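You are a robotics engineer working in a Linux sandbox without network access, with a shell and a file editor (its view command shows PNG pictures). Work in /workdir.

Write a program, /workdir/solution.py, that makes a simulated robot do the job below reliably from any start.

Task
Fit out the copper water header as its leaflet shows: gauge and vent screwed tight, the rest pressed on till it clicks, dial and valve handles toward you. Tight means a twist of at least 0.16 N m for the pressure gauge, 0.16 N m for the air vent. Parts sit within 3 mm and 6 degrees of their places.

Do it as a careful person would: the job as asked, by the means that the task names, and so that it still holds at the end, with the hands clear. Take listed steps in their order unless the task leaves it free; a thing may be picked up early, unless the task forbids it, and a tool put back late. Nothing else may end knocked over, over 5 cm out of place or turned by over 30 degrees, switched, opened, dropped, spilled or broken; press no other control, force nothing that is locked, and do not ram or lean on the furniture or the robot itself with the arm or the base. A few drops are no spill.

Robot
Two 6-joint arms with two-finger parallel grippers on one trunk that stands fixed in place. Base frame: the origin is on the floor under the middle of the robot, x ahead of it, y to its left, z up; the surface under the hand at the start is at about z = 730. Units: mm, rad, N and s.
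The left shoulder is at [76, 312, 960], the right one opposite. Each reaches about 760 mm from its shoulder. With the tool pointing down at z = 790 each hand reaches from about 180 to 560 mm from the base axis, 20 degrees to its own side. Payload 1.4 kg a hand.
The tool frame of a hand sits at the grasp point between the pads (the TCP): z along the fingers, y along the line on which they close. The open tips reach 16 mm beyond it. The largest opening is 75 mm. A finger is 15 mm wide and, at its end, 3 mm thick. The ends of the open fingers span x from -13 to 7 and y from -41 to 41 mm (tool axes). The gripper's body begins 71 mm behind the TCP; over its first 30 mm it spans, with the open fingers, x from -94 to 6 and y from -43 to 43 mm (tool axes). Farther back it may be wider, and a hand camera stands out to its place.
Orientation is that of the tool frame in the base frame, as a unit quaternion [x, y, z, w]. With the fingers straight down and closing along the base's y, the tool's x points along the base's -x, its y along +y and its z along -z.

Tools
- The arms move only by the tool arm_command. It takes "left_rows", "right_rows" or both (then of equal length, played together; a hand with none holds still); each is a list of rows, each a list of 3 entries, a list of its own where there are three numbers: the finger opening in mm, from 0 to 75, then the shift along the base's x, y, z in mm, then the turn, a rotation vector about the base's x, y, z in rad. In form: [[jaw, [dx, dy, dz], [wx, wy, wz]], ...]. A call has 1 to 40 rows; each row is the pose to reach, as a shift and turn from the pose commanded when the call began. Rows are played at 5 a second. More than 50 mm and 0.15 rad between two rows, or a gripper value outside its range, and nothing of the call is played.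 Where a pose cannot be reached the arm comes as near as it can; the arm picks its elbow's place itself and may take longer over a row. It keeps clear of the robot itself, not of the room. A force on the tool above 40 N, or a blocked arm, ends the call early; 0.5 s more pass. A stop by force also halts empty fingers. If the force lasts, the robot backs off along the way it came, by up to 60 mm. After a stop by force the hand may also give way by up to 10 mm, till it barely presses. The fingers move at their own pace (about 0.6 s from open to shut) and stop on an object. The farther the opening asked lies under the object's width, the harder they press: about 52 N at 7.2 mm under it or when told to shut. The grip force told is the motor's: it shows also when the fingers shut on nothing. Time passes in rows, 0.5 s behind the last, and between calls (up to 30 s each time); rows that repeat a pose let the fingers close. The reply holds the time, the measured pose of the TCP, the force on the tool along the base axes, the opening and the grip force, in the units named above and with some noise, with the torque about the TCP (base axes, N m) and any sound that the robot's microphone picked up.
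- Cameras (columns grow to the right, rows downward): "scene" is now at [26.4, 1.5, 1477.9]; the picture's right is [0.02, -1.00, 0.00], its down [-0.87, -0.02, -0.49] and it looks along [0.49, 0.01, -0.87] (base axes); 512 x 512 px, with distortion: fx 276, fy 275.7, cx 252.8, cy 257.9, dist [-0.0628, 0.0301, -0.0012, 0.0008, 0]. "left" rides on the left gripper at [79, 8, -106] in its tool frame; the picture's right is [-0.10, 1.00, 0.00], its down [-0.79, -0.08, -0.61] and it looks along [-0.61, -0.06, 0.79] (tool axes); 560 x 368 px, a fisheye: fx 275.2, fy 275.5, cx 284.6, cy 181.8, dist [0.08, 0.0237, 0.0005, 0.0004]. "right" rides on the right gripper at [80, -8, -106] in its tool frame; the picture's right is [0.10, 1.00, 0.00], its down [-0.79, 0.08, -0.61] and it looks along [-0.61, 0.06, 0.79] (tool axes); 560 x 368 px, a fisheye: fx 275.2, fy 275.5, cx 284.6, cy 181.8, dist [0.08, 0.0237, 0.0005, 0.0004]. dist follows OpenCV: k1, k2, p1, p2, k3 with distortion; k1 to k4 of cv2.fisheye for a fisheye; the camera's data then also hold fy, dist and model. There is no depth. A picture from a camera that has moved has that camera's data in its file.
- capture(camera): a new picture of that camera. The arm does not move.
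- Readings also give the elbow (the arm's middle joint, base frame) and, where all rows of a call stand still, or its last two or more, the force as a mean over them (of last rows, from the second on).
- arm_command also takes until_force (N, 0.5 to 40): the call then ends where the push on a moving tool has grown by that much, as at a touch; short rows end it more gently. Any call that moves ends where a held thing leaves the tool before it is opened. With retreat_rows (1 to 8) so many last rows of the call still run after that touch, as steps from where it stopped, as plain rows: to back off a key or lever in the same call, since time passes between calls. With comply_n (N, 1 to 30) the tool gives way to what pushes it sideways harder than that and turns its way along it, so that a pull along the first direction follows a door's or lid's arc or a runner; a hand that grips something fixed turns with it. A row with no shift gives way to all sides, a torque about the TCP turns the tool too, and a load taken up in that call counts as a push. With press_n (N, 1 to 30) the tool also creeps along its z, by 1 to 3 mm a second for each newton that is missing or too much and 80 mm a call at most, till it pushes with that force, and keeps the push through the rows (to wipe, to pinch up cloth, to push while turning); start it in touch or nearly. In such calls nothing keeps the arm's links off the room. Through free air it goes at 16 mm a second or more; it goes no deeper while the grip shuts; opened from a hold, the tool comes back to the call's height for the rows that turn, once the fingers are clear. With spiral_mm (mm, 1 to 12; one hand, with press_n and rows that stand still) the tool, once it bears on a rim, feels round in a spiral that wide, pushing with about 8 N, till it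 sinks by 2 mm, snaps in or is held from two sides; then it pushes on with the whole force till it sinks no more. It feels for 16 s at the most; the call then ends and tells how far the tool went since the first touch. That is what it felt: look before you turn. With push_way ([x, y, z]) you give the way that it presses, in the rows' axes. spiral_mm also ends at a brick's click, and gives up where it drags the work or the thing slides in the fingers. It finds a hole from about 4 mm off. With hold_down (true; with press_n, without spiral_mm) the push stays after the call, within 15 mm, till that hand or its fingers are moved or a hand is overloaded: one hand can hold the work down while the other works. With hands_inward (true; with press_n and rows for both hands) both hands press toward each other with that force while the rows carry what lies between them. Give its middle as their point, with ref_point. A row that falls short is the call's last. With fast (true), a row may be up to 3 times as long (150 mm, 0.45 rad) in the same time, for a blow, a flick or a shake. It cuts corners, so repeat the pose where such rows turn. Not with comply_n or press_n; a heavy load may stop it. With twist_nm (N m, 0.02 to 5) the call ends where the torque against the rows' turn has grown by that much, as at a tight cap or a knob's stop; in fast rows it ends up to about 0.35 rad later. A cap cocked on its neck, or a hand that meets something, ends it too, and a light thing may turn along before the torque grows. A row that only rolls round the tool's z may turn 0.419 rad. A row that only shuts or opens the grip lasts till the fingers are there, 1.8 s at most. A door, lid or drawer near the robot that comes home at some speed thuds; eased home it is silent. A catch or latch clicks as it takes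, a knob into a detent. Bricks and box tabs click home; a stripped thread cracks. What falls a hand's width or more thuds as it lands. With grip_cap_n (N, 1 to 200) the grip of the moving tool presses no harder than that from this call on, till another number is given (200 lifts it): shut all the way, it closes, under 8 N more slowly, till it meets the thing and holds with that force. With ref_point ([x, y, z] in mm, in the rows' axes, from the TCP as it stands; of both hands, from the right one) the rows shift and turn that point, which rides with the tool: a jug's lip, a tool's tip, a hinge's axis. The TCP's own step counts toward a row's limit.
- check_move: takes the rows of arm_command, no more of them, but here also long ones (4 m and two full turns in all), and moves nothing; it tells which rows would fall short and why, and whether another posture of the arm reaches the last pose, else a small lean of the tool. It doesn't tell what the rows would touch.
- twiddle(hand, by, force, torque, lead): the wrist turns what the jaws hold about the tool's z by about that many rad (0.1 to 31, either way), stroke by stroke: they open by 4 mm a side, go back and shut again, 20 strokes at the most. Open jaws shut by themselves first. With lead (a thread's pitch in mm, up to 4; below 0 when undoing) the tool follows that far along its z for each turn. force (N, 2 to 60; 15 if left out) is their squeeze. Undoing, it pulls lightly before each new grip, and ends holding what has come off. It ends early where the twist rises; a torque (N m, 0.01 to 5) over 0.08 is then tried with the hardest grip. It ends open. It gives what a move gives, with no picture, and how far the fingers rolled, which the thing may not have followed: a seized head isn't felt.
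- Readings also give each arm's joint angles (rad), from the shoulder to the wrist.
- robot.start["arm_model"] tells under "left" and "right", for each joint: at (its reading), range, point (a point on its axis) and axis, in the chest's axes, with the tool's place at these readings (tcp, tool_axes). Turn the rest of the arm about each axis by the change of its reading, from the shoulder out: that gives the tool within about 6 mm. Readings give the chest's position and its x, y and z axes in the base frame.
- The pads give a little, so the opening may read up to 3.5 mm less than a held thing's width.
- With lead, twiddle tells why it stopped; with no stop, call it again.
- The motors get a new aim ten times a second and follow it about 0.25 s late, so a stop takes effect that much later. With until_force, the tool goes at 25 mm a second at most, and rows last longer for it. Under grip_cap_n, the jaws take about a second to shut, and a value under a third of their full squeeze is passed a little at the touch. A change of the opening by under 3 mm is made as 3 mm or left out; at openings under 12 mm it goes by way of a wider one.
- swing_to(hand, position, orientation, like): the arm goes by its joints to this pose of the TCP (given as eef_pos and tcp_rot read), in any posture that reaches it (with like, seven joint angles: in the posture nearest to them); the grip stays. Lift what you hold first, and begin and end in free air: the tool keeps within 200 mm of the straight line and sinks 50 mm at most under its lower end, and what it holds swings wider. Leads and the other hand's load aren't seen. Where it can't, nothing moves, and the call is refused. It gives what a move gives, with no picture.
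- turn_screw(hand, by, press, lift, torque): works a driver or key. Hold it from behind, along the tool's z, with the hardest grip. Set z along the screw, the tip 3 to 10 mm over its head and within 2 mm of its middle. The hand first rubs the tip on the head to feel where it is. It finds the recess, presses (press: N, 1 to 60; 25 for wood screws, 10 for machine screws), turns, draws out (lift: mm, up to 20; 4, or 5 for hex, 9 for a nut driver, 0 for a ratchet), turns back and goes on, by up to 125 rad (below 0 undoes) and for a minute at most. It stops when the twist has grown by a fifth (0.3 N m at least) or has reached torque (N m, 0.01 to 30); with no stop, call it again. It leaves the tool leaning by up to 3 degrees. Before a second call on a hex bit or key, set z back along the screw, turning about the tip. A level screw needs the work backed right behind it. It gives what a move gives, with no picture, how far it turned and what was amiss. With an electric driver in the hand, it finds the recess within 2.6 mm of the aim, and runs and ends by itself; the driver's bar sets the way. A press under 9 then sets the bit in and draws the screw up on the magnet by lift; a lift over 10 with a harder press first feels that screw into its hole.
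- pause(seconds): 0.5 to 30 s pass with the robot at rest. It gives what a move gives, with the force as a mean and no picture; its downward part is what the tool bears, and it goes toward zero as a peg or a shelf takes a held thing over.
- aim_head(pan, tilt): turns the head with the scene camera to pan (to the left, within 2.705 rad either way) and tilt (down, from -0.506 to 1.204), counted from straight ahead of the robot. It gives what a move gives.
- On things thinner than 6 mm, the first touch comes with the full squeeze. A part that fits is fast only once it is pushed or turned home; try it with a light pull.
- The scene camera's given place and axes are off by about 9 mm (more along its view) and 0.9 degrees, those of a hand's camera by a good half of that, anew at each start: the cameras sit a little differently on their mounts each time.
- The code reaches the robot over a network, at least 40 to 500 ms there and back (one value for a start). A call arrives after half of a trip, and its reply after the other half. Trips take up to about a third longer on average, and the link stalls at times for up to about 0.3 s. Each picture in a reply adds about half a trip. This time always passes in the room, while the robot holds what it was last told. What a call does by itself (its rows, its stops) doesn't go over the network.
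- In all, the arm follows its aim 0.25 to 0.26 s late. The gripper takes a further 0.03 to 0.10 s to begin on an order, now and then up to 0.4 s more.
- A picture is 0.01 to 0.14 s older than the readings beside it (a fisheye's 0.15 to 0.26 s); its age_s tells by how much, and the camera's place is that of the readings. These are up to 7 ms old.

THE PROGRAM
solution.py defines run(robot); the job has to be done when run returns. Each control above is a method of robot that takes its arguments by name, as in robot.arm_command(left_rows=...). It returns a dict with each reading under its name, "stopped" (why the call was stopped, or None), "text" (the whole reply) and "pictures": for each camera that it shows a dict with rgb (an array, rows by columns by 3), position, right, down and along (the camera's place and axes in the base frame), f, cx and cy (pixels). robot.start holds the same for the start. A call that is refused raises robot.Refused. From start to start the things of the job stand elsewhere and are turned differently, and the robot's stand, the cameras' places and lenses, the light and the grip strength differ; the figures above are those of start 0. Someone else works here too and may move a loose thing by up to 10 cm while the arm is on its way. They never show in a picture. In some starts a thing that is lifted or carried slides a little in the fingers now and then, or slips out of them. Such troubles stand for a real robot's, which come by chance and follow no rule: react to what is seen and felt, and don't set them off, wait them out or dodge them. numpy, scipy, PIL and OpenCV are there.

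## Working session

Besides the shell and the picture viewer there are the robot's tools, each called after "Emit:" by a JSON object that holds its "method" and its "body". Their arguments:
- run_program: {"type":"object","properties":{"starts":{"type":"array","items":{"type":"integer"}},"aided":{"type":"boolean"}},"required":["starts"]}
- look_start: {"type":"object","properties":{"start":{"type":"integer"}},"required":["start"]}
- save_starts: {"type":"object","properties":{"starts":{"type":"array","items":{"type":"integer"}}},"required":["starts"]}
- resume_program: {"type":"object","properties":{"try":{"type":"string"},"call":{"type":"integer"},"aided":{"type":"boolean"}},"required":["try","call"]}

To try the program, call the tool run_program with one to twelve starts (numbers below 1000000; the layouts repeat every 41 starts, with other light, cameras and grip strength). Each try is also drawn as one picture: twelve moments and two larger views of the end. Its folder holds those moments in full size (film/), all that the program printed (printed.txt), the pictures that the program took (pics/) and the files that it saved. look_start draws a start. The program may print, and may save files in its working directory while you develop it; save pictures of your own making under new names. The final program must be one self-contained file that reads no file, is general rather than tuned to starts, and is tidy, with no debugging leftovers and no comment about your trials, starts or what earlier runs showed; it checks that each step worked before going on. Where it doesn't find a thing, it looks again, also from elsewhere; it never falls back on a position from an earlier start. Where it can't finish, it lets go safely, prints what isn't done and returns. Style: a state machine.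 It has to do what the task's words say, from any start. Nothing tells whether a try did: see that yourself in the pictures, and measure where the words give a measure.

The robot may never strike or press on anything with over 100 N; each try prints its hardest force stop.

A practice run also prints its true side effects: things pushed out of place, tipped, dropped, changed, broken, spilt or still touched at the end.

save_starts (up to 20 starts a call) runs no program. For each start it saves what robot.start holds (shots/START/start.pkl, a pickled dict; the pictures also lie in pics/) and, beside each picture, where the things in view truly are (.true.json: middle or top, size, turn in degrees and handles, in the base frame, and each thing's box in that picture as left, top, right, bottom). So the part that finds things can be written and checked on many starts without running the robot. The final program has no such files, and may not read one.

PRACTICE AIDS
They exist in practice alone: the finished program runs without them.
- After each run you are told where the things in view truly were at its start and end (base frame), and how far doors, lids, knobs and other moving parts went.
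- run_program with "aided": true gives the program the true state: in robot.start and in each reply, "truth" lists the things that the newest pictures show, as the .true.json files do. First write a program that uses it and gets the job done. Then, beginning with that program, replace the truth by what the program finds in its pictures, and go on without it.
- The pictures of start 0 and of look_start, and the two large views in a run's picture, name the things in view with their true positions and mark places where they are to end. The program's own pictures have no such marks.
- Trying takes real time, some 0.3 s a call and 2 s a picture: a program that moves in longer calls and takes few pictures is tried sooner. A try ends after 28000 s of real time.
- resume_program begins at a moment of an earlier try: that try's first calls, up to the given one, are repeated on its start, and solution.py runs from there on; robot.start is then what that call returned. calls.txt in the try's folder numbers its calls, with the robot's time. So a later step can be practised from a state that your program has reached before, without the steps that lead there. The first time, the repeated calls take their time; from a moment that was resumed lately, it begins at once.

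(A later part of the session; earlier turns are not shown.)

```bash
cd /workdir; cat src/j_workplace.py
```

```text
# --------------------------------------------------------------------------
# The workplace: what is known of it, and the looks that keep this up to date.
# --------------------------------------------------------------------------

VALVES = {"orange": (ORANGE, -75), "white": (WHITE, -25), "blue": (BLUE, 75), "red": (RED, 125)}
RACK_HOLES = pose([[x, 285, 6] for x in (-95, -45, 5, 55)])
ON_RIM = pose([0, 0, 5.3]) @ spin(EY, 69 * DEG) @ spin(EZ, np.pi / 2)  # The gauge can stand on its rim and foot.
FIRM = spread_of(0.01, 1e-4)
Fit = namedtuple("Fit", "merit quality thing")


class Part(Thing):
    """A part of the kit: the materials that give it away, its step on the leaflet and its place on the header.

    It has no pose while it isn't known where it is.  It is seated once it stands on its place, fast once it has
    clicked or is tight, and fitted once it also faces the right way."""

    def __init__(self, name, shape, keys, step, y, z, base=None):
        super().__init__(shape, None)
        self.name, self.kind, self.keys, self.step, self.base = name, kind_of(name.split()[-1]), keys, step, base
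        self.place = pose([0, y, z]) @ spin(EZ, np.pi)
        self.last = self.suspect = None  # Where it was seen last, and where a picture shows something like it.
        self.seated = self.fast = self.fitted = False
        self.efforts = self.searches = self.goes = 0  # Goes are those at making it fast, since it was seated.
        self.turned, self.collar, self.shunned = 0.0, 0.0, []

    @property
    def captive(self):
        return self.fast or self.turned > 0

    def lay(self, T, spread):
        """Takes this pose; if it is near one of the part's rests, the part is taken to lie just so on the bench."""
        if self.kind.name == "pipe" and T[2, 2] < -0.5:
            T = T @ self.kind.reversal
        middle = apply(T, self.kind.middle)
        for rest in self.kind.rests:
            up = rest[2, :3]
            if self.kind.round:
                up = np.append(unit(T[2, :2]) * np.hypot(*up[:2]), up[2])
            rise = BENCH_Z + apply(rest, self.kind.middle)[2] - middle[2]
            if angle_between(up, T[2, :3]) < 5 * DEG and abs(rise) < 2.5:
                T = nudge(rise * EZ, np.cross(T[:3, :3] @ up, EZ), middle) @ T
                spread = np.linalg.inv(np.linalg.inv(spread) + np.diag(np.array([0, 0, 2, 60, 60, 0]) ** 2))
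        self.pose, self.spread = T, spread

    def lose(self):
        self.last = self.last if self.pose is None else self.centre
        self.pose, self.seated, self.fitted, self.collar = None, False, False, 0.0

    def unseat(self):
        self.seated, self.fast, self.turned, self.goes = False, False, 0.0, 0

    def motion(self, start, end):
        """The motion from one of its poses to another; a round part's spin about its axis is left out."""
        if not self.kind.round:
            return end @ inv(start)
        middle = apply(start, self.kind.middle)
        swing = unit(np.cross(start[:3, 2], end[:3, 2])) * angle_between(start[:3, 2], end[:3, 2])
        return nudge(apply(end, self.kind.middle) - middle, swing, middle)

    def miss(self, T, goal):
        """The [shift of its lower end, turn] that brings the part from T to a goal."""
        return difference(self.motion(T, goal) @ T, T, T[:3, 3])


def kit():
    """The parts in the order of the leaflet's steps."""
    valves = [Part(c + " valve", valve_shape(key), [key], 3, y, 60) for c, (key, y) in VALVES.items()]
    pipes = [Part(c + " pipe", pipe_shape(key), [key], 4, y, 102, valve)
             for (c, (key, y)), valve in zip(VALVES.items(), valves)]
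    return [Part("pressure gauge", gauge_shape(), [BLACK, DIAL], 1, 190, 55),
            Part("air vent", vent_shape(), [BRASS], 1, -190, 55),
            Part("outer stop cap", cap_shape(), [BRASS], 2, -125, 60),
            Part("inner stop cap", cap_shape(), [BRASS], 2, 25, 60)] + valves + pipes


class Workplace:
    """The header is the anchor: once found it stays put, and the arms' errors take up the rest."""

    def __init__(self, robot):
        self.robot = robot
        self.hands = {side: Hand(robot, side) for side in SIGN}
        self.parts, self.fixed = kit(), [Thing(PLATE, np.eye(4))]
        self.header = self.leaflet = None
        self.hand = self.hands["left"]  # The one that moved last.

    def place(self, part):
        return self.header.pose @ part.place

    def twist(self, part):
        """How far a part has yet to turn about the upright to face as it should."""
        return 0.0 if part.kind.round else wrap(heading(self.place(part)[:3, 0]) - heading(part.pose[:3, 0]))

    def sway(self, part, close=False):
        """The level shift that brings a part's middle over its place.

        One close picture tells little of how far off a pipe is, but it leans as its valve does."""
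        if close and part.base:
            return -part.base.pose[:3, 2] * [1, 1, 0] * self.lever(part)
        return (self.place(part)[:3, 3] - apply(part.pose, part.kind.middle)) * [1, 1, 0]

    def lever(self, part):
        """How far a fitted part's middle is above the point about which it can lean."""
        return part.kind.middle[2] + part.place[2, 3] - (part.base or part).place[2, 3]

    def play(self, part):
        """The spread of a fitted part's pose: one that is pressed on can lean about its stub, a pipe also in its valve."""
        lean, lever = (1e-4 if part.kind.threaded else 1.5 * DEG), np.eye(6)
        lever[:3, 3:] = np.cross(self.lever(part) * EZ, np.eye(3))
        return lever @ spread_of(0.4, [lean, lean, 2.5 * DEG]) @ lever.T + spread_of(0.01, (0.7 if part.base else 0.1) * DEG)

    def seat(self, part):
        """Notes whether a part stands on its place.

        A thread ends whole turns from where it began, so a dial has to face the right way from the start."""
        x, y, z = part.pose[:3, 3] - self.place(part)[:3, 3]
        part.seated = np.hypot(x, y) < 6 and -5 < z < part.kind.entry - 2 and part.pose[2, 2] > np.cos(8 * DEG)
        if part.kind.threaded and not part.captive and abs(self.twist(part)) > 3.5 * DEG:
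            part.seated = False
        if not part.seated:
            part.unseat()

    def scene(self, without=None):
        held = [hand.part for hand in self.hands.values()]
        return self.fixed + [p for p in self.parts if p.pose is not None and p is not without and p not in held]

    def room(self, without=None, more=()):
        if self.header is None:
            return Room(self.fixed)
        return Room([*self.scene(without)[1:], Thing(OTHER_KIT, self.header.pose), *more], self.header.pose)

    def take(self, side):
        """Parks the arms, all but the one on this side, and gives the hand to work with."""
        for hand in sorted(self.hands.values(), key=lambda h: h.q[0]):
            if hand.side != side and np.abs(hand.q - PARKED).max() > 0.1:
                self.hand = hand
                hand.travel(self.room(), PARKED)
        self.hand = self.hands.get(side, self.hand)
        return self.hand

    def spots(self, room, count=5):
        """Free places on the bench before the header that the arms reach well."""
        x, y = grid(np.arange(-165, -70, 15), np.arange(-260, 241, 20))
        points = apply(self.header.pose, np.stack([x, y, 0 * x + 15], 1))
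        free = room.gaps(points, 45.0)
        strain = np.stack([np.abs(np.linalg.norm((points - shoulder(s))[:, :2], axis=1) - 400) for s in SIGN], 1)
        costs = strain.min(1) + 0.4 * strain.max(1) - 4 * free + 1.5 * np.maximum(-120 - x, 0)
        costs, spots = np.where(free > 0, costs, np.inf), []
        while len(spots) < count and np.isfinite(costs.min()):
            spots.append(points[costs.argmin()] - 15 * EZ)
            costs[np.linalg.norm(points - points[costs.argmin()], axis=1) < 75] = np.inf
        return np.reshape(spots, (-1, 3))

    # ---- the fixed things

    def head_view(self, pan, tilt=0.95):
        self.robot.aim_head(pan=float(pan), tilt=tilt)
        picture = self.robot.capture(camera="scene")["pictures"]["scene"]
        return View(picture, stated_pose(picture), spread_of(6, 0.6 * DEG))

    def spot_header(self, view):
        """The header as a head picture shows it, or None."""
        copper = (view.shares[..., COPPER] > 128).astype(np.uint8)
        count, blobs = cv2.connectedComponents(cv2.dilate(copper, np.ones((7, 7))))
        sizes = np.bincount(blobs[copper > 0], minlength=count)
        for blob in [b for b in np.argsort(-sizes)[:3] if sizes[b] > 150]:
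            points = view.on_level(np.argwhere((blobs == blob) & (copper > 0))[:, ::-1], BENCH_Z + 45)[:, :2]
            middle = points.mean(0)
            across = np.linalg.eigh(np.cov(points.T))[1][:, 0]
            T = pose([*middle, BENCH_Z]) @ spin(EZ, heading(across * np.sign(across @ middle)))
            T = search(lambda poses, k: view.match(HEADER, poses, 7, 8 / (k + 1)), T, T[:3, 3],
                       spread_of([10, 30, 0.01], [1e-4, 1e-4, 2 * DEG], T))[0]
            header = Thing(HEADER, T, spread_of([20, 20, 0.01], [1e-4, 1e-4, 3 * DEG]))
            refine([view], [header], [header, view], (3, 2, 2))
            share, area = view.agreement([header], header)
            if share > 0.6 and area > 9000:
                return header
        return None

    def anchor(self, header, view):
        """Settles the header and its surroundings; the leaflet stands somewhere behind it."""
        header.spread = FIRM
        x, y, yaw = grid(np.arange(100, 300, 15), np.arange(-280, 260, 15), np.arange(-20, 21, 5) * DEG)
        poses = header.pose @ pose(np.stack([x, y, 0 * x], 1)) @ spin(EZ, yaw)
        self.header, self.leaflet = header, Thing(LEAFLET, poses[view.match(LEAFLET, poses, 24, 10).argmax()])
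        self.fixed += [header, Thing(TIMBER, header.pose), self.leaflet]
        self.fit_leaflet([view], (8, 5, 3, 2))

    def fit_leaflet(self, views, reaches):
        self.leaflet.spread = spread_of([12, 12, 0.01], [1e-4, 1e-4, 4 * DEG])
        refine(views, self.scene(), [self.leaflet], reaches)
        self.leaflet.spread = None

    # ---- looks with a hand's camera

    def look(self, hand, target=None, strained=False):
        """Takes a picture and corrects the arm, the held part and the loose parts in sight by it.

        A strained arm bends, so nothing is learnt about it then."""
        view, scene = hand.view(), self.scene()
        view.spread = view.spread + strained * spread_of(3, 0.8 * DEG)
        sighted = [p for p in scene if p in self.parts and view.lens.inside(view.pixels(p.centre), -30)]
        sighted.sort(key=lambda p: (p is not target, np.linalg.norm(p.centre - view.eye)))
        loose = [p for p in sighted if not p.fitted or p.kind.name in ("valve", "pipe")][:5]
        for part in [p for p in loose if p.fitted]:
            part.pose, part.spread = self.place(part), self.play(part)
        expected = [thing.pose for thing in [view] + loose]

        def score(poses, k):
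            return sum(view.match(t.shape, expected[0] @ inv(poses) @ t.pose, 8, 9 / (k + 1))
                       for t in [self.header, *sighted])

        for wide in (np.trace(view.spread[3:, 3:]) > (1.2 * DEG) ** 2, True):
            for thing, T in zip([view] + loose, expected):
                thing.pose = T
            if wide:
                view.expect([])
                view.pose = search(score, view.pose, view.centre, 1.5 * view.spread + spread_of(2, DEG), 200, 7, 8)[0]
            spreads = refine([view], scene, [view] + loose, (7, 4, 3, 2, 2), expected)
            sure, length = np.array([support(view, scene, t) for t in [self.header] + sighted[:1]]).T
            view.sure = sure @ length / (length.sum() + 1)
            if wide or view.sure > 0.55:
                break
        if view.sure < 0.3:
            for thing, T in zip([view] + loose, expected):
                thing.pose = T
        else:
            for part, spread in zip(loose, spreads[1:]):
                part.spread = spread + spread_of(0.5, 0.5 * DEG)
            if not strained:
                hand.arm.learn(hand.q, view.pose @ inv(hand.mount), spreads[0])
        if hand.part:
            self.fit_load(hand, view, scene)
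        part = hand.part or target
        if part and part.kind.name in ("valve", "cap") and not part.captive:
            self.tell_ends(part, hand, view)
        if view.sure > 0.4 or target:
            self.confirm([p for p in sighted if p is target or not p.seated], view, target)
        return view

    def fit_load(self, hand, view, scene):
        """Finds how the held part sits in the fingers; it may have slid along the pads or swung between them."""
        part, tool, view.riders = hand.part, view.pose @ inv(hand.mount), view.riders[:1]
        lever = np.eye(6)
        lever[:3, 3:] = np.cross(apply(tool @ inv(hand.taken), part.shape.centre) - tool[:3, 3], np.eye(3))

        def fit(start, expected, slide, swing):
            own = spread_of(0.01, [1e-4, 1e-4, 3 * DEG], expected)
            load = Thing(part.shape, start, lever @ spread_of([slide, 0.4, slide], [DEG, swing, DEG], tool) @ lever.T + own)
            refine([view], scene + [load], [load], (4, 3, 2, 2), [expected])
            return support(view, scene + [load], load)[0], load.pose

        def cover(poses, k):
            """Counts pixels, not the part's area: else a pose farther off would always fit as well."""
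            far = np.linalg.norm(apply(poses, part.shape.centre) - view.eye, axis=1)
            return view.match(part.shape, poses, 3.5, 4 / (k + 1)) * (140 / far) ** 2

        sure, T = fit(tool @ inv(hand.grasp), tool @ inv(hand.taken), 0.8, 1.5 * DEG)
        if sure < 0.6:
            view.expect(scene)
            wide = spread_of([5, 0.5, 5], [2 * DEG, 12 * DEG, 2 * DEG], tool) + spread_of(0.01, [1e-4, 1e-4, 8 * DEG], T)
            slid = search(cover, T, tool[:3, 3], wide, pull=3)[0]
            surer, slid = fit(slid, slid, 3, 6 * DEG)
            if surer > max(sure + 0.2, 0.55) and cover(np.array([T, slid]), 4).argmax():
                sure, T, hand.taken = surer, slid, inv(slid) @ tool
        part.pose, hand.grasp, hand.sure = T, inv(T) @ tool, sure

    def tell_ends(self, part, hand, view):
        """Adds up the area that speaks for the part's black collar being at its foot; if not, its pose is reversed."""
        scene, reversal = self.scene(part), part.kind.reversal
        own, other = (np.prod(view.agreement(scene + [t], t)) for t in (part, Thing(part.shape, part.pose @ reversal)))
        part.collar = min(part.collar + (own - other) * (abs(own - other) > 25), 150)
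        if part.collar < -40:
            part.pose, part.collar = part.pose @ reversal, -part.collar
            part.unseat()
            if hand.part:
                hand.grasp, hand.taken = reversal @ hand.grasp, reversal @ hand.taken

    def confirm(self, parts, view, target):
        """Parts that the picture doesn't show where they were are looked for nearby."""
        scene, gone = self.scene(), []
        for part in parts:
            share, area = view.agreement(scene, part)
            if part is target and not (part.captive or part.goes):
                gone += [part] * bool(area > 250 and share + support(view, scene, part)[0] < 1.05)
            elif area > 400 and share < 0.25 and np.linalg.norm(part.centre - view.eye) < 400:
                gone.append(part)
        for part in gone:
            part.lose()
        for part in gone:
            self.find(part, [view], part.last, 130)

    def vantage(self, hand, room, target, distance, used, frontal):
        """The cost and the posture of the best look at a point, from above or from the front; used eyes are shunned."""
        arm, ahead = hand.arm, heading(target - shoulder(hand.side))
        azimuth, tilt, roll, aim, far = grid(ahead + np.arange(-3, 4) * 0.35, np.arange(-30, 41, 10) * DEG,
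                                             [-1.2, -0.6, 0, 0.6, 1.2], np.array([16, 28]) * DEG, [0.85, 1, 1.25])
        T = tool_axes(azimuth, tilt, roll)
        ray = (T[:, :3, :3] @ np.stack([-np.sin(aim), 0 * aim, np.cos(aim)], 1)[..., None])[..., 0]
        eye = target - ray * (far * distance)[:, None]
        T[:, :3, 3] = eye - T[:, :3, :3] @ hand.mount[:3, 3]
        q, ok = arm.solve(T)
        cost = (2 + 6 * frontal) * angle_between(ray, frontal * self.header.pose[:3, 0] - EZ) ** 2
        cost += 3 * np.abs(far - 1) + 0.5 * np.abs(roll) + 0.02 / np.abs(ok)
        cost += 0.3 * np.abs(azimuth - ahead) + 0.3 * np.abs(q - hand.q).max(1)
        cost += sum(3 * np.exp(-(angle_between(eye - target, e - target) / 0.4) ** 2) for e in used)
        k = np.flatnonzero((ok > 0.05) & (T[:, 2, 3] > BENCH_Z + 100))
        k = k[np.argsort(cost[k])[:300]]
        k = k[room.clearance(arm, q[k], OPEN) > 22] if len(k) else k
        for i in k[:30]:
            if cast(self.fixed, eye[i], ray[i:i + 1])[0][0] > far[i] * distance - 30:
                return cost[i], q[i]
        return np.inf, None

    def look_at(self, target, used=(), sides=tuple(SIGN), distance=290.0, frontal=False):
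        """The views, one or none, of a point by whichever hand can look at it best."""
        room = self.room()
        options = {side: self.vantage(self.hands[side], room, target, distance, used, frontal) for side in sides}
        side = min(sides, key=lambda s: options[s][0] + frontal * (s != self.hand.side))
        if options[side][1] is None:
            return []
        hand = self.take(side)
        hand.travel(room, options[side][1], OPEN)
        return [self.look(hand)]

    def sweep(self, used=()):
        """Views of the whole bench round the header."""
        views = []
        for side, sign in SIGN.items():
            for x, y in ((0, 60), (-140, 90), (-140, 270), (90, 270), (110, 90)):
                views += self.look_at(apply(self.header.pose, [x, sign * y, 15]), used, (side,) if x == 0 else tuple(SIGN))
        return views

    # ---- finding loose parts

    def homes(self, part):
        """Poses in which a part is held upright: on its place, if it was last seen there, and in the pipes' rack."""
        place, homes = self.place(part), []
        if part.last is not None and np.linalg.norm(part.last - apply(place, part.shape.centre)) < 30:
            rise, twist = grid(np.linspace(0, part.kind.entry / 2, 3), circle(1 if part.kind.round else 12))
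            homes.append(pose(np.outer(rise, EZ)) @ place @ spin(EZ, twist))
        return homes + [self.header.pose @ RACK_HOLES] * (part.kind.name == "pipe")

    def at_home(self, part, feet):
        """Whether the part would be on its place or in the rack with its foot at these points."""
        homes = np.vstack([self.place(part)[None], *self.homes(part)])[:, :3, 3]
        return np.linalg.norm(feet[..., None, :] - homes, axis=-1).min(-1) < 6

    def clues(self, part, views, near, radius):
        """The part's homes, and a few points near which the pictures show its materials."""
        x, y = np.arange(BENCH_LOW[0] - 12, 270, 6.0), np.arange(BENCH_LOW[1] - 12, 380, 6.0)
        found = []
        for height, trust in ((15, 1.0), (45, 0.8), (70, 0.6)):
            points = apply(self.header.pose, np.stack(grid(x, y, [height]), 1))
            total, weight = np.zeros(len(points)), 1.0
            for view in views:
                local = apply(inv(view.pose), points)
                votes = [view.votes(local, key, 7) for key in part.keys]
                _, seen, far = votes[0]
                closeness = np.minimum(300 / far, 1.5) * seen
                total, weight = total + closeness * sum(np.maximum(v[0] + 0.3, 0) for v in votes), weight + closeness
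            total = total / weight * (near is None or np.linalg.norm((points - near)[:, :2], axis=1) < radius)
            peaks = total == cv2.dilate(total.reshape(len(x), len(y)), np.ones((7, 7))).ravel()
            found += [(total[i] * trust, points[i]) for i in np.flatnonzero(peaks & (total > 0.05))]
        clues = []
        for _, point in sorted(found, key=lambda f: -f[0]):
            if all(np.linalg.norm((point - c)[:2]) > 30 for c in clues):
                clues.append(point)
        return [apply(poses, part.kind.middle).mean(0) for poses in self.homes(part)] + clues[:5]

    def guesses(self, part, clue, odd):
        """Groups of poses to try near a clue: the part's usual rests, or any odd way of lying."""
        shape, kind = part.shape, part.kind
        if odd:
            groups = np.split(pose(R=Rotation.random(960, 1).as_matrix()), 8)
        else:
            rests = [*kind.rests] + [ON_RIM] * (kind.name == "gauge")
            groups = [half for rest in rests for half in np.array_split(kind.turned(rest, 20), 2) if len(half)]
        shifts = pose(np.stack(grid(*[np.arange(-2, 3) * (11 if odd else 9)] * 2, [0]), 1) + [*clue[:2], BENCH_Z])
        for i, T in enumerate(groups):
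            lowest = apply(T, shape.surface(5)[0])[..., 2].min(1)
            rise = -lowest if i < 6 else np.maximum(14 - lowest, clue[2] - BENCH_Z - apply(T, shape.centre)[:, 2])
            T = pose(-apply(T, shape.centre) * [1, 1, 0] + np.outer(rise * odd, EZ)) @ T
            yield (shifts[:, None] @ T).reshape(-1, 4, 4)
        for poses in self.homes(part):
            if not odd and np.linalg.norm(apply(poses, kind.middle) - clue, axis=1).min() < 60:
                yield poses

    def polish(self, part, views, room, T, spread):
        """The part fitted to the pictures from a first guess, and its score."""
        shape, scene = part.shape, self.scene(part)
        points = shape.surface(7)[0]

        def score(poses, k):
            p = apply(poses, points)
            gap = np.minimum(room.gaps(p, 0.0), p[..., 2] - BENCH_Z).min(1)
            gap = gap * ~self.at_home(part, poses[:, :3, 3])
            votes = sum(v.match(shape, poses, 5 if k < 3 else 3.5, 4 / (k + 1)) for v in views)
            return votes / len(views) - 25 * np.maximum(np.abs(gap - 0.5) - 2, 0)

        thing = Thing(shape, search(score, T, apply(T, shape.centre), spread, 70, 5, 2)[0], spread)
        thing.spread = refine(views, scene + [thing], [thing], (3, 2, 2))[0] + spread_of(1, 1.5 * DEG)
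        return score(thing.pose[None], 6)[0], thing

    def examine(self, part, views, room, clue):
        """How well the pictures bear out the part near a clue, from 0 to 1, and the part at its best pose there."""
        scene = self.scene(part)
        flat, loose = spread_of([4, 4, 0.4], np.array([1, 1, 8]) * DEG), spread_of(4, 12 * DEG)
        views = [v for v in views if v.votes(apply(inv(v.pose), clue[None]), 0, 7)[1][0]
                 and v.lens.inside(v.pixels(clue), 15) and lookup(v.shares, v.pixels(clue), ROBOT) < 0.5]
        views = sorted(views, key=lambda v: np.linalg.norm(v.eye - clue))[:3]

        def rated(T, spread):
            value, thing = self.polish(part, views, room, T, spread)
            edges = np.array([support(v, scene + [thing], thing) for v in views])
            faces = np.array([v.agreement(scene + [thing], thing) for v in views])
            quality = min(edges.prod(1).sum() / (edges[:, 1].sum() + 10), faces.prod(1).sum() / (faces[:, 1].sum() + 50))
            quality += 0.2 * self.at_home(part, thing.pose[:3, 3])
            return Fit(max(value, 1) * (quality + 0.3) * (1.06 if spread is flat else 1), quality, thing)

        def fits(groups, count, spread, blur=4):
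            """The best pose of each of the best groups, polished."""
            scores = [sum(v.match(part.shape, poses, 2 * blur, blur) for v in views) for poses in groups]
            ranked = sorted(zip(scores, groups), key=lambda pair: -pair[0].max())[:count]
            return [rated(poses[s.argmax()], spread) for s, poses in ranked if s.max() > 0]

        def better(fit, others):
            return max([fit] + others, key=lambda f: f.merit)

        fit = better(Fit(0.0, 0.0, None), fits(list(self.guesses(part, clue, False)), 4, flat) if views else [])
        if fit.thing and fit.quality < 0.85:
            fit = better(fit, [rated(fit.thing.pose, loose)] + fits(list(self.guesses(part, clue, True)), 5, loose))
            for _ in range(2 if fit.quality > 0.25 else 0):
                groups = np.array_split(fit.thing.pose @ part.kind.lookalikes, 2 if part.kind.round else 6)
                fit = better(fit, fits(groups, 4, loose, 2))
        return fit.quality, fit.thing

    def find(self, part, views, near=None, radius=170.0):
        """Looks for a lost part in some pictures, anywhere or near a point, and tells whether it is there.

        Where it only may be is noted for a closer look; the longer it is sought, the less is asked of a find."""
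        room, best, found = self.room(), 0.0, None
        for view in views:
            view.expect(self.scene())
        for clue in self.clues(part, views, near, radius):
            quality, thing = self.examine(part, views, room, clue)
            if quality > best:
                best, found = quality, thing
            if best > 0.75:
                break
        for view in views:
            view.expect(None)
        if best > 0.6 - 0.08 * part.searches:
            part.lay(found.pose, found.spread)
            for T in self.header.pose @ RACK_HOLES if part.base else ():
                if np.linalg.norm(part.centre - apply(T, part.kind.middle)) < 9 and part.pose[2, 2] > 0.98:
                    part.pose, part.spread = T, spread_of(1, DEG)
            self.seat(part)
        part.suspect = found.centre if part.pose is None and best > 0.3 else None
        return part.pose is not None
```

```bash
cd /workdir; cat src/f_fitting.py; cat t/ih.py; cat /tmp/s.py
```

```text
# --------------------------------------------------------------------------
# Fitting shapes to pictures
# --------------------------------------------------------------------------

def lookup(maps, pixels, channels):
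    """Bilinear values, from 0 to 1, of 8-bit maps (rows, columns, channels) at pixels."""
    h, w = maps.shape[:2]
    u, v = np.clip(pixels[..., 0], 0, w - 1.001), np.clip(pixels[..., 1], 0, h - 1.001)
    i, j = v.astype(int), u.astype(int)
    a, b = v - i, u - j
    return ((1 - a) * ((1 - b) * maps[i, j, channels] + b * maps[i, j + 1, channels])
            + a * ((1 - b) * maps[i + 1, j, channels] + b * maps[i + 1, j + 1, channels])) / 255


class View:
    """A picture: each pixel's share of each material, and the pose of the camera that took it.

    Riders are things that move with the camera, posed in its frame; it turns about its pivot when refined."""

    ACROSS = np.array([-2.5, -1.5, -0.4, 0.4, 1.5, 2.5])

    def __init__(self, picture, T, spread=None, pivot=(0, 0, 0)):
        self.lens, self.shares = Lens(picture), material_shares(picture["rgb"])
        self.pose, self.spread, self.pivot, self.riders = T, spread, pivot, []
        self.expect(None)

    @property
    def eye(self):
        return self.pose[:3, 3]

    @property
    def centre(self):
        return apply(self.pose, self.pivot)

    def pixels(self, points):
        return self.lens.pixels((points - self.eye) @ self.pose[:3, :3])

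    def rays(self, pixels):
        return self.lens.rays(pixels) @ self.pose[:3, :3].T

    def on_level(self, pixels, z):
        rays = self.rays(pixels)
        return self.eye + rays * ((z - self.eye[2]) / np.minimum(rays[..., 2:], -1e-3))

    def cast(self, scene, rays):
        return cast(list(scene) + [Thing(r.shape, self.pose @ r.pose) for r in self.riders], self.eye, rays)

    def expect(self, scene):
        """From now on, what this scene (or nothing) hides or explains gets no vote."""
        self._votes, self._bar = {}, (255 - self.shares[..., ROBOT]) // 5 * 2
        self._depth = np.full(self._bar.shape, 1e4, np.float16)
        if scene is not None:
            depth, material = (a.repeat(2, 0).repeat(2, 1) for a in self.render(scene, 2)[1:3])
            (h, w), kit = self._bar.shape, np.where(material > ROBOT, material, ROBOT)[..., None]
            known = np.take_along_axis(self.shares, kit[:h, :w], 2)[..., 0] * (material[:h, :w] > ROBOT)
            self._bar, self._depth = np.maximum(self._bar, known), np.minimum(depth[:h, :w] + 8, self._depth)

    def votes(self, points, materials, blur):
        """How much the picture speaks for (+) or against (-) these materials at points in the camera's frame."""
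        far = np.sqrt(np.einsum("...i,...i->...", points, points))
        blur = int(np.clip(np.rint(2 * np.log2(blur * self.lens.focal[0] / far.ravel()[::7].mean())), -2, 7))
        if blur not in self._votes:
            votes = cv2.GaussianBlur(self.shares.astype(np.int16) - self._bar[..., None], (0, 0), 2 ** (blur / 2))
            self._votes[blur] = (votes >> 1).astype(np.int8)
        pixels = self.lens.pixels(points)
        u, v = (np.clip(pixels[..., i] + 0.5, 0, self.lens.size[i] - 1).astype(int) for i in (0, 1))
        seen = (np.abs(u - pixels[..., 0]) + np.abs(v - pixels[..., 1]) < 1.5) & (far < self._depth[v, u])
        return self._votes[blur][v, u, materials] * (seen / np.float32(127)), seen, far

    def match(self, shape, poses, step, blur):
        """For many poses of a shape, the votes summed over the area (mm2) that it would show."""
        points, normals, materials = shape.surface(step)
        sums = []
        for T in np.array_split(inv(self.pose) @ poses, len(poses) * len(points) // 60000 + 1):
            R = np.swapaxes(T[:, :3, :3], 1, 2).astype(np.float32)
            p, n = points.astype(np.float32) @ R + T[:, None, :3, 3].astype(np.float32), normals.astype(np.float32) @ R
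            votes, _, far = self.votes(p, materials, blur)
            sums.append((votes * np.maximum(-np.einsum("ijk,ijk->ij", p, n), 0) / far).sum(1))
        return np.concatenate(sums) * step ** 2

    def render(self, scene, stride=1, window=None):
        """Pixels, and the depth, material and index of what the scene shows there."""
        low, high = window if window is not None else ((0, 0), self.lens.size)
        pixels = np.stack(np.meshgrid(np.arange(low[0], high[0], stride), np.arange(low[1], high[1], stride)), -1)
        seen = self.cast(scene, self.rays(pixels.reshape(-1, 2)))
        return (pixels, *(a.reshape(pixels.shape[:2]) for a in seen))

    def agreement(self, scene, thing):
        """The share of a thing's visible pixels that show its material, and the area (mm2) that they cover."""
        px = self.pixels(apply(thing.pose, thing.shape.surface(6)[0]))
        low, high = np.maximum(px.min(0) - 4, 0).astype(int), np.minimum(px.max(0) + 5, self.lens.size).astype(int)
        if (high <= low).any():
            return 0.0, 0.0
        stride = 1 + int((high - low).max() / 100)
        pixels, depth, material, index = self.render(scene, stride, (low, high))
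        own = index == scene.index(thing)
        shares = self.shares[pixels[own][:, 1], pixels[own][:, 0]] / 255
        free = 1 - shares[:, ROBOT]
        area = (free * (depth[own] * stride / self.lens.focal[0]) ** 2).sum()
        return shares[np.arange(len(shares)), material[own]].sum() / (free.sum() + 1e-6), area

    def contour(self, scene, things):
        """Where the things' materials should change: points, owners, pixels, normals and the materials across."""
        points, tangents, owners = [], [], []
        for i, thing in enumerate(things):
            eye = apply(inv(thing.pose), self.eye)
            pixel = np.linalg.norm(thing.shape.centres - eye, axis=1).mean() / self.lens.focal[0]
            p, t = thing.shape.outline(eye, (2 + thing.shape.radius / 150) * pixel)
            points.append(apply(thing.pose, p))
            tangents.append(t @ thing.pose[:3, :3].T)
            owners.append(np.full(len(p), i))
        points, tangents, owners = map(np.concatenate, (points, tangents, owners))
        k = np.flatnonzero(self.lens.inside(self.pixels(points), 4))
        k = k[self.cast(scene, unit(points[k] - self.eye))[0] > np.linalg.norm(points[k] - self.eye, axis=1) - 1.5]
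        pixels = self.pixels(points[k])
        normals = unit(self.pixels(points[k] + 0.2 * tangents[k]) - pixels)[:, ::-1] * [1, -1]
        across = pixels[:, None] + normals[:, None] * self.ACROSS[:, None]
        labels = self.cast(scene, self.rays(across.reshape(-1, 2)))[1].reshape(len(k), len(self.ACROSS))
        keep = labels[:, 2] != labels[:, 3]
        return points[k[keep]], owners[k[keep]], pixels[keep], normals[keep], labels[keep]

    def edges(self, pixels, normals, labels, reach):
        """How far along their normals the picture has the contour points' edges, and how surely."""
        steps = np.arange(-reach - 2.5, reach + 3)
        line = pixels[:, None] + normals[:, None] * steps[:, None]
        own = np.where(labels[:, 2] >= 0, labels[:, 2], labels[:, 3])
        robot = lookup(self.shares, line, ROBOT) * (labels != ROBOT).all(1)[:, None]

        def share(label):
            material = np.where(label >= 0, label, own)[:, None]
            value = lookup(self.shares, line, material)
            return np.where(label[:, None] >= 0, value + robot * (material == BLACK), np.clip(1 - robot - value, 0, 1))

        profile = [share(labels[:, k]) for k in range(6)]
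        shifts = np.arange(-reach, reach + 1)
        both = [sum(profile[k][:, k:k + len(shifts)] for k in half) / 3 for half in ((0, 1, 2), (3, 4, 5))]
        score = both[0] * both[1] * self.lens.inside(line[:, 2:2 + len(shifts)], 2)
        best = np.argmax(score * np.exp(-0.5 * (shifts / (1.2 * reach)) ** 2), 1)
        rows = np.arange(len(pixels))
        near = rows[:, None], best[:, None] + np.arange(1, 5)
        before, after = profile[2][near], profile[3][near]
        thick = (labels[:, 1] == labels[:, 2]) & (labels[:, 3] == labels[:, 4])
        ramp = before / (before + after + 1e-6)
        offset = shifts[best] + np.where(thick, ramp.sum(1) - 2, ramp[:, 1:3].sum(1) - 1)
        return offset, np.clip(2 * score[rows, best] - 0.5, 0, 1) * np.where(thick, 1, 0.4)


def support(view, scene, thing):
    """The share of a thing's visible contour that lies on an edge of the picture, and that contour's length."""
    _, _, pixels, normals, labels = view.contour(scene, [thing])
    offset, sure = view.edges(pixels, normals, labels, 2)
    clear = (labels[:, 1] == labels[:, 2]) & (labels[:, 3] == labels[:, 4]) & (labels != ROBOT).all(1)
    clear &= lookup(view.shares, pixels, ROBOT) < 0.2
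    return (np.minimum(2 * sure, 1) * (np.abs(offset) < 1.5))[clear].sum() / (clear.sum() + 1), clear.sum()


def refine(views, scene, free, reaches=(5, 3, 2, 2), expected=None):
    """Moves the free things and views till the contours lie on the pictures' edges; gives their new spreads.

    Each is drawn toward its expected pose (the present one, if left out) as its spread says."""
    expected = expected or [f.pose for f in free]
    prior = block_diag(*(np.linalg.inv(f.spread) for f in free))
    for reach in reaches:
        rows, offsets, weights = [], [], []
        for view in views:
            things = [t for t in scene if t in free or (view in free and t.spread is not None)]
            points, owners, pixels, normals, labels = view.contour(scene, things)
            offset, sure = view.edges(pixels, normals, labels, reach)
            slope = np.stack([((view.pixels(points + 0.1 * e) - pixels) * normals).sum(1) / 0.1 for e in np.eye(3)], 1)
            J = np.zeros((len(points), len(free), 6))
            for i, f in enumerate(free):
                if f is view or f in things:
                    sign = -1 if f is view else (owners == things.index(f))[:, None]
                    J[:, i] = sign * np.hstack([slope, np.cross(points - f.centre, slope)])
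            rows.append(J.reshape(len(points), len(prior)))
            offsets.append(offset)
            weights.append(sure)
        J, r, w = map(np.concatenate, (rows, offsets, weights))
        off = np.concatenate([difference(f.pose, T, apply(T @ inv(f.pose), f.centre)) for f, T in zip(free, expected)])
        step = np.zeros(len(prior))
        for scale in (reach, reach / 2, max(reach / 4, 0.7), max(reach / 6, 0.5)):
            weighted = J.T * (0.5 * w / (1 + ((r - J @ step) / scale) ** 2) ** 2)
            information = weighted @ J + prior
            step = np.linalg.solve(information, weighted @ r - prior @ off)
        for f, move in zip(free, step.reshape(-1, 6)):
            f.pose = rigid(nudge(move[:3], move[3:], f.centre) @ f.pose)
    spread = np.linalg.inv(information)
    return [spread[i:i + 6, i:i + 6] for i in range(0, len(prior), 6)]


def search(score, T, centre, spread, count=160, rounds=5, pull=0.0):
    """Cross-entropy search round the pose T: the pose with the best score(poses, round), and that score."""
    rng, root = np.random.default_rng(0), np.linalg.cholesky(spread)
    best = mean = np.zeros(6)
    shape = np.eye(6)
    for k in range(rounds):
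        tries = np.vstack([best, mean, mean + rng.normal(size=(count, 6)) @ shape.T])
        moves = tries @ root.T
        poses = nudge(moves[:, :3], moves[:, 3:], centre) @ T
        values = score(poses, k) - pull * (tries ** 2).sum(1)
        elite = tries[np.argsort(-values)[:max(8, count // 10)]]
        best, mean = elite[0], elite.mean(0)
        shape = np.linalg.cholesky(0.7 * np.cov(elite.T) + 0.3 * shape @ shape.T)
    return poses[values.argmax()], values.max()
"""ih.py out.pkl step RUN... : in-hand fit variants, with and without a made-up slip"""
from bench import *
Workplace.find=lambda *a,**k:False
Workplace.confirm=lambda *a,**k:False
Workplace.tell_ends=lambda *a,**k:False
rng=np.random.default_rng(0);out=[];CUR={}
def fit_load(self,hand,view,scene):
    part,tool,view.riders=hand.part,view.pose@inv(hand.mount),view.riders[:1]
    c=CUR['c'];D=c['H']@inv(self.header.pose);truth=c['cap']['reply'].get('truth') or []
    view.expect(scene);base=None
    for slip in (0,1):
        taken=hand.taken
        if slip:
            sw=rng.choice([-1,1])*rng.uniform(3,8)*DEG;sl=rng.normal(size=3)*[1.5,0,2]
            taken=inv(base)@tool@nudge(sl,sw*EY,np.zeros(3))
        lever=np.eye(6);lever[:3,3:]=np.cross(apply(tool@inv(taken),part.shape.centre)-tool[:3,3],np.eye(3))
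        def fit(start,expected,slide,swing,reaches=(4,3,2,2)):
            own=spread_of(0.01,[1e-4,1e-4,3*DEG],expected)
            load=Thing(part.shape,start,lever@spread_of([slide,0.4,slide],[DEG,swing,DEG],tool)@lever.T+own)
            refine([view],scene+[load],[load],reaches,[expected]);return load
        def cover(poses,k):
            far=np.linalg.norm(apply(poses,part.shape.centre)-view.eye,axis=1)
            return view.match(part.shape,poses,3.5,4/(k+1))*(140/far)**2
        E=tool@inv(taken);V={'prior':Thing(part.shape,E)}
        V['narrow']=fit(E,E,.8,1.5*DEG);T=V['narrow'].pose
        V['reach']=fit(T,E,2.5,5*DEG,(9,6,4,3,2,2))
        for s in (-1,1): V['seed%d'%s]=fit(nudge(np.zeros(3),s*5*DEG*tool[:3,1],tool[:3,3])@T,E,2.5,5*DEG)
        wide=spread_of([5,0.5,5],[2*DEG,12*DEG,2*DEG],tool)+spread_of(0.01,[1e-4,1e-4,8*DEG],T)
        slid=search(cover,T,tool[:3,3],wide,pull=3)[0];V['search']=fit(slid,slid,3,6*DEG)
        if not slip: base=T
        r=dict(run=c['run'],n=c['n'],kind=part.kind.name,caller=c['caller'],slip=slip,vsure=view.sure,width=hand.width,V={})
        for k,t in V.items():
            su,ln=support(view,scene+[t],t);ag=view.agreement(scene+[t],t)
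            r['V'][k]=dict(su=su,ln=ln,ag=ag,cover=cover(t.pose[None],4)[0],e=errors(part,D@t.pose,truth),d=part.miss(t.pose,base),dE=difference(inv(tool)@t.pose@taken,np.eye(4),np.zeros(3)))
        out.append(r)
Workplace.fit_load=fit_load
for run in sys.argv[3:]:
    cs=[c for c in cases(run) if c['cap']['before']['hands'][c['side']]['part'] is not None and c['cur'] is not None and eval(os.environ.get('IF','1'))]
    for c in cs[::int(sys.argv[2])]:
        CUR['c']=c;redo(c)
    pickle.dump(out,open(sys.argv[1],'wb'))
from lib import *
for r in pickle.load(open(sys.argv[1],'rb')):
    if r['slip']: continue
    print(r['n'],r['kind'],r['width'],' | '.join('%s %.2f %d %s'%(k[:6],v['su'],v['cover'],str(v['e'][:4].round().astype(int)).replace('  ',' ')) for k,v in r['V'].items() if k!='prior'))
```

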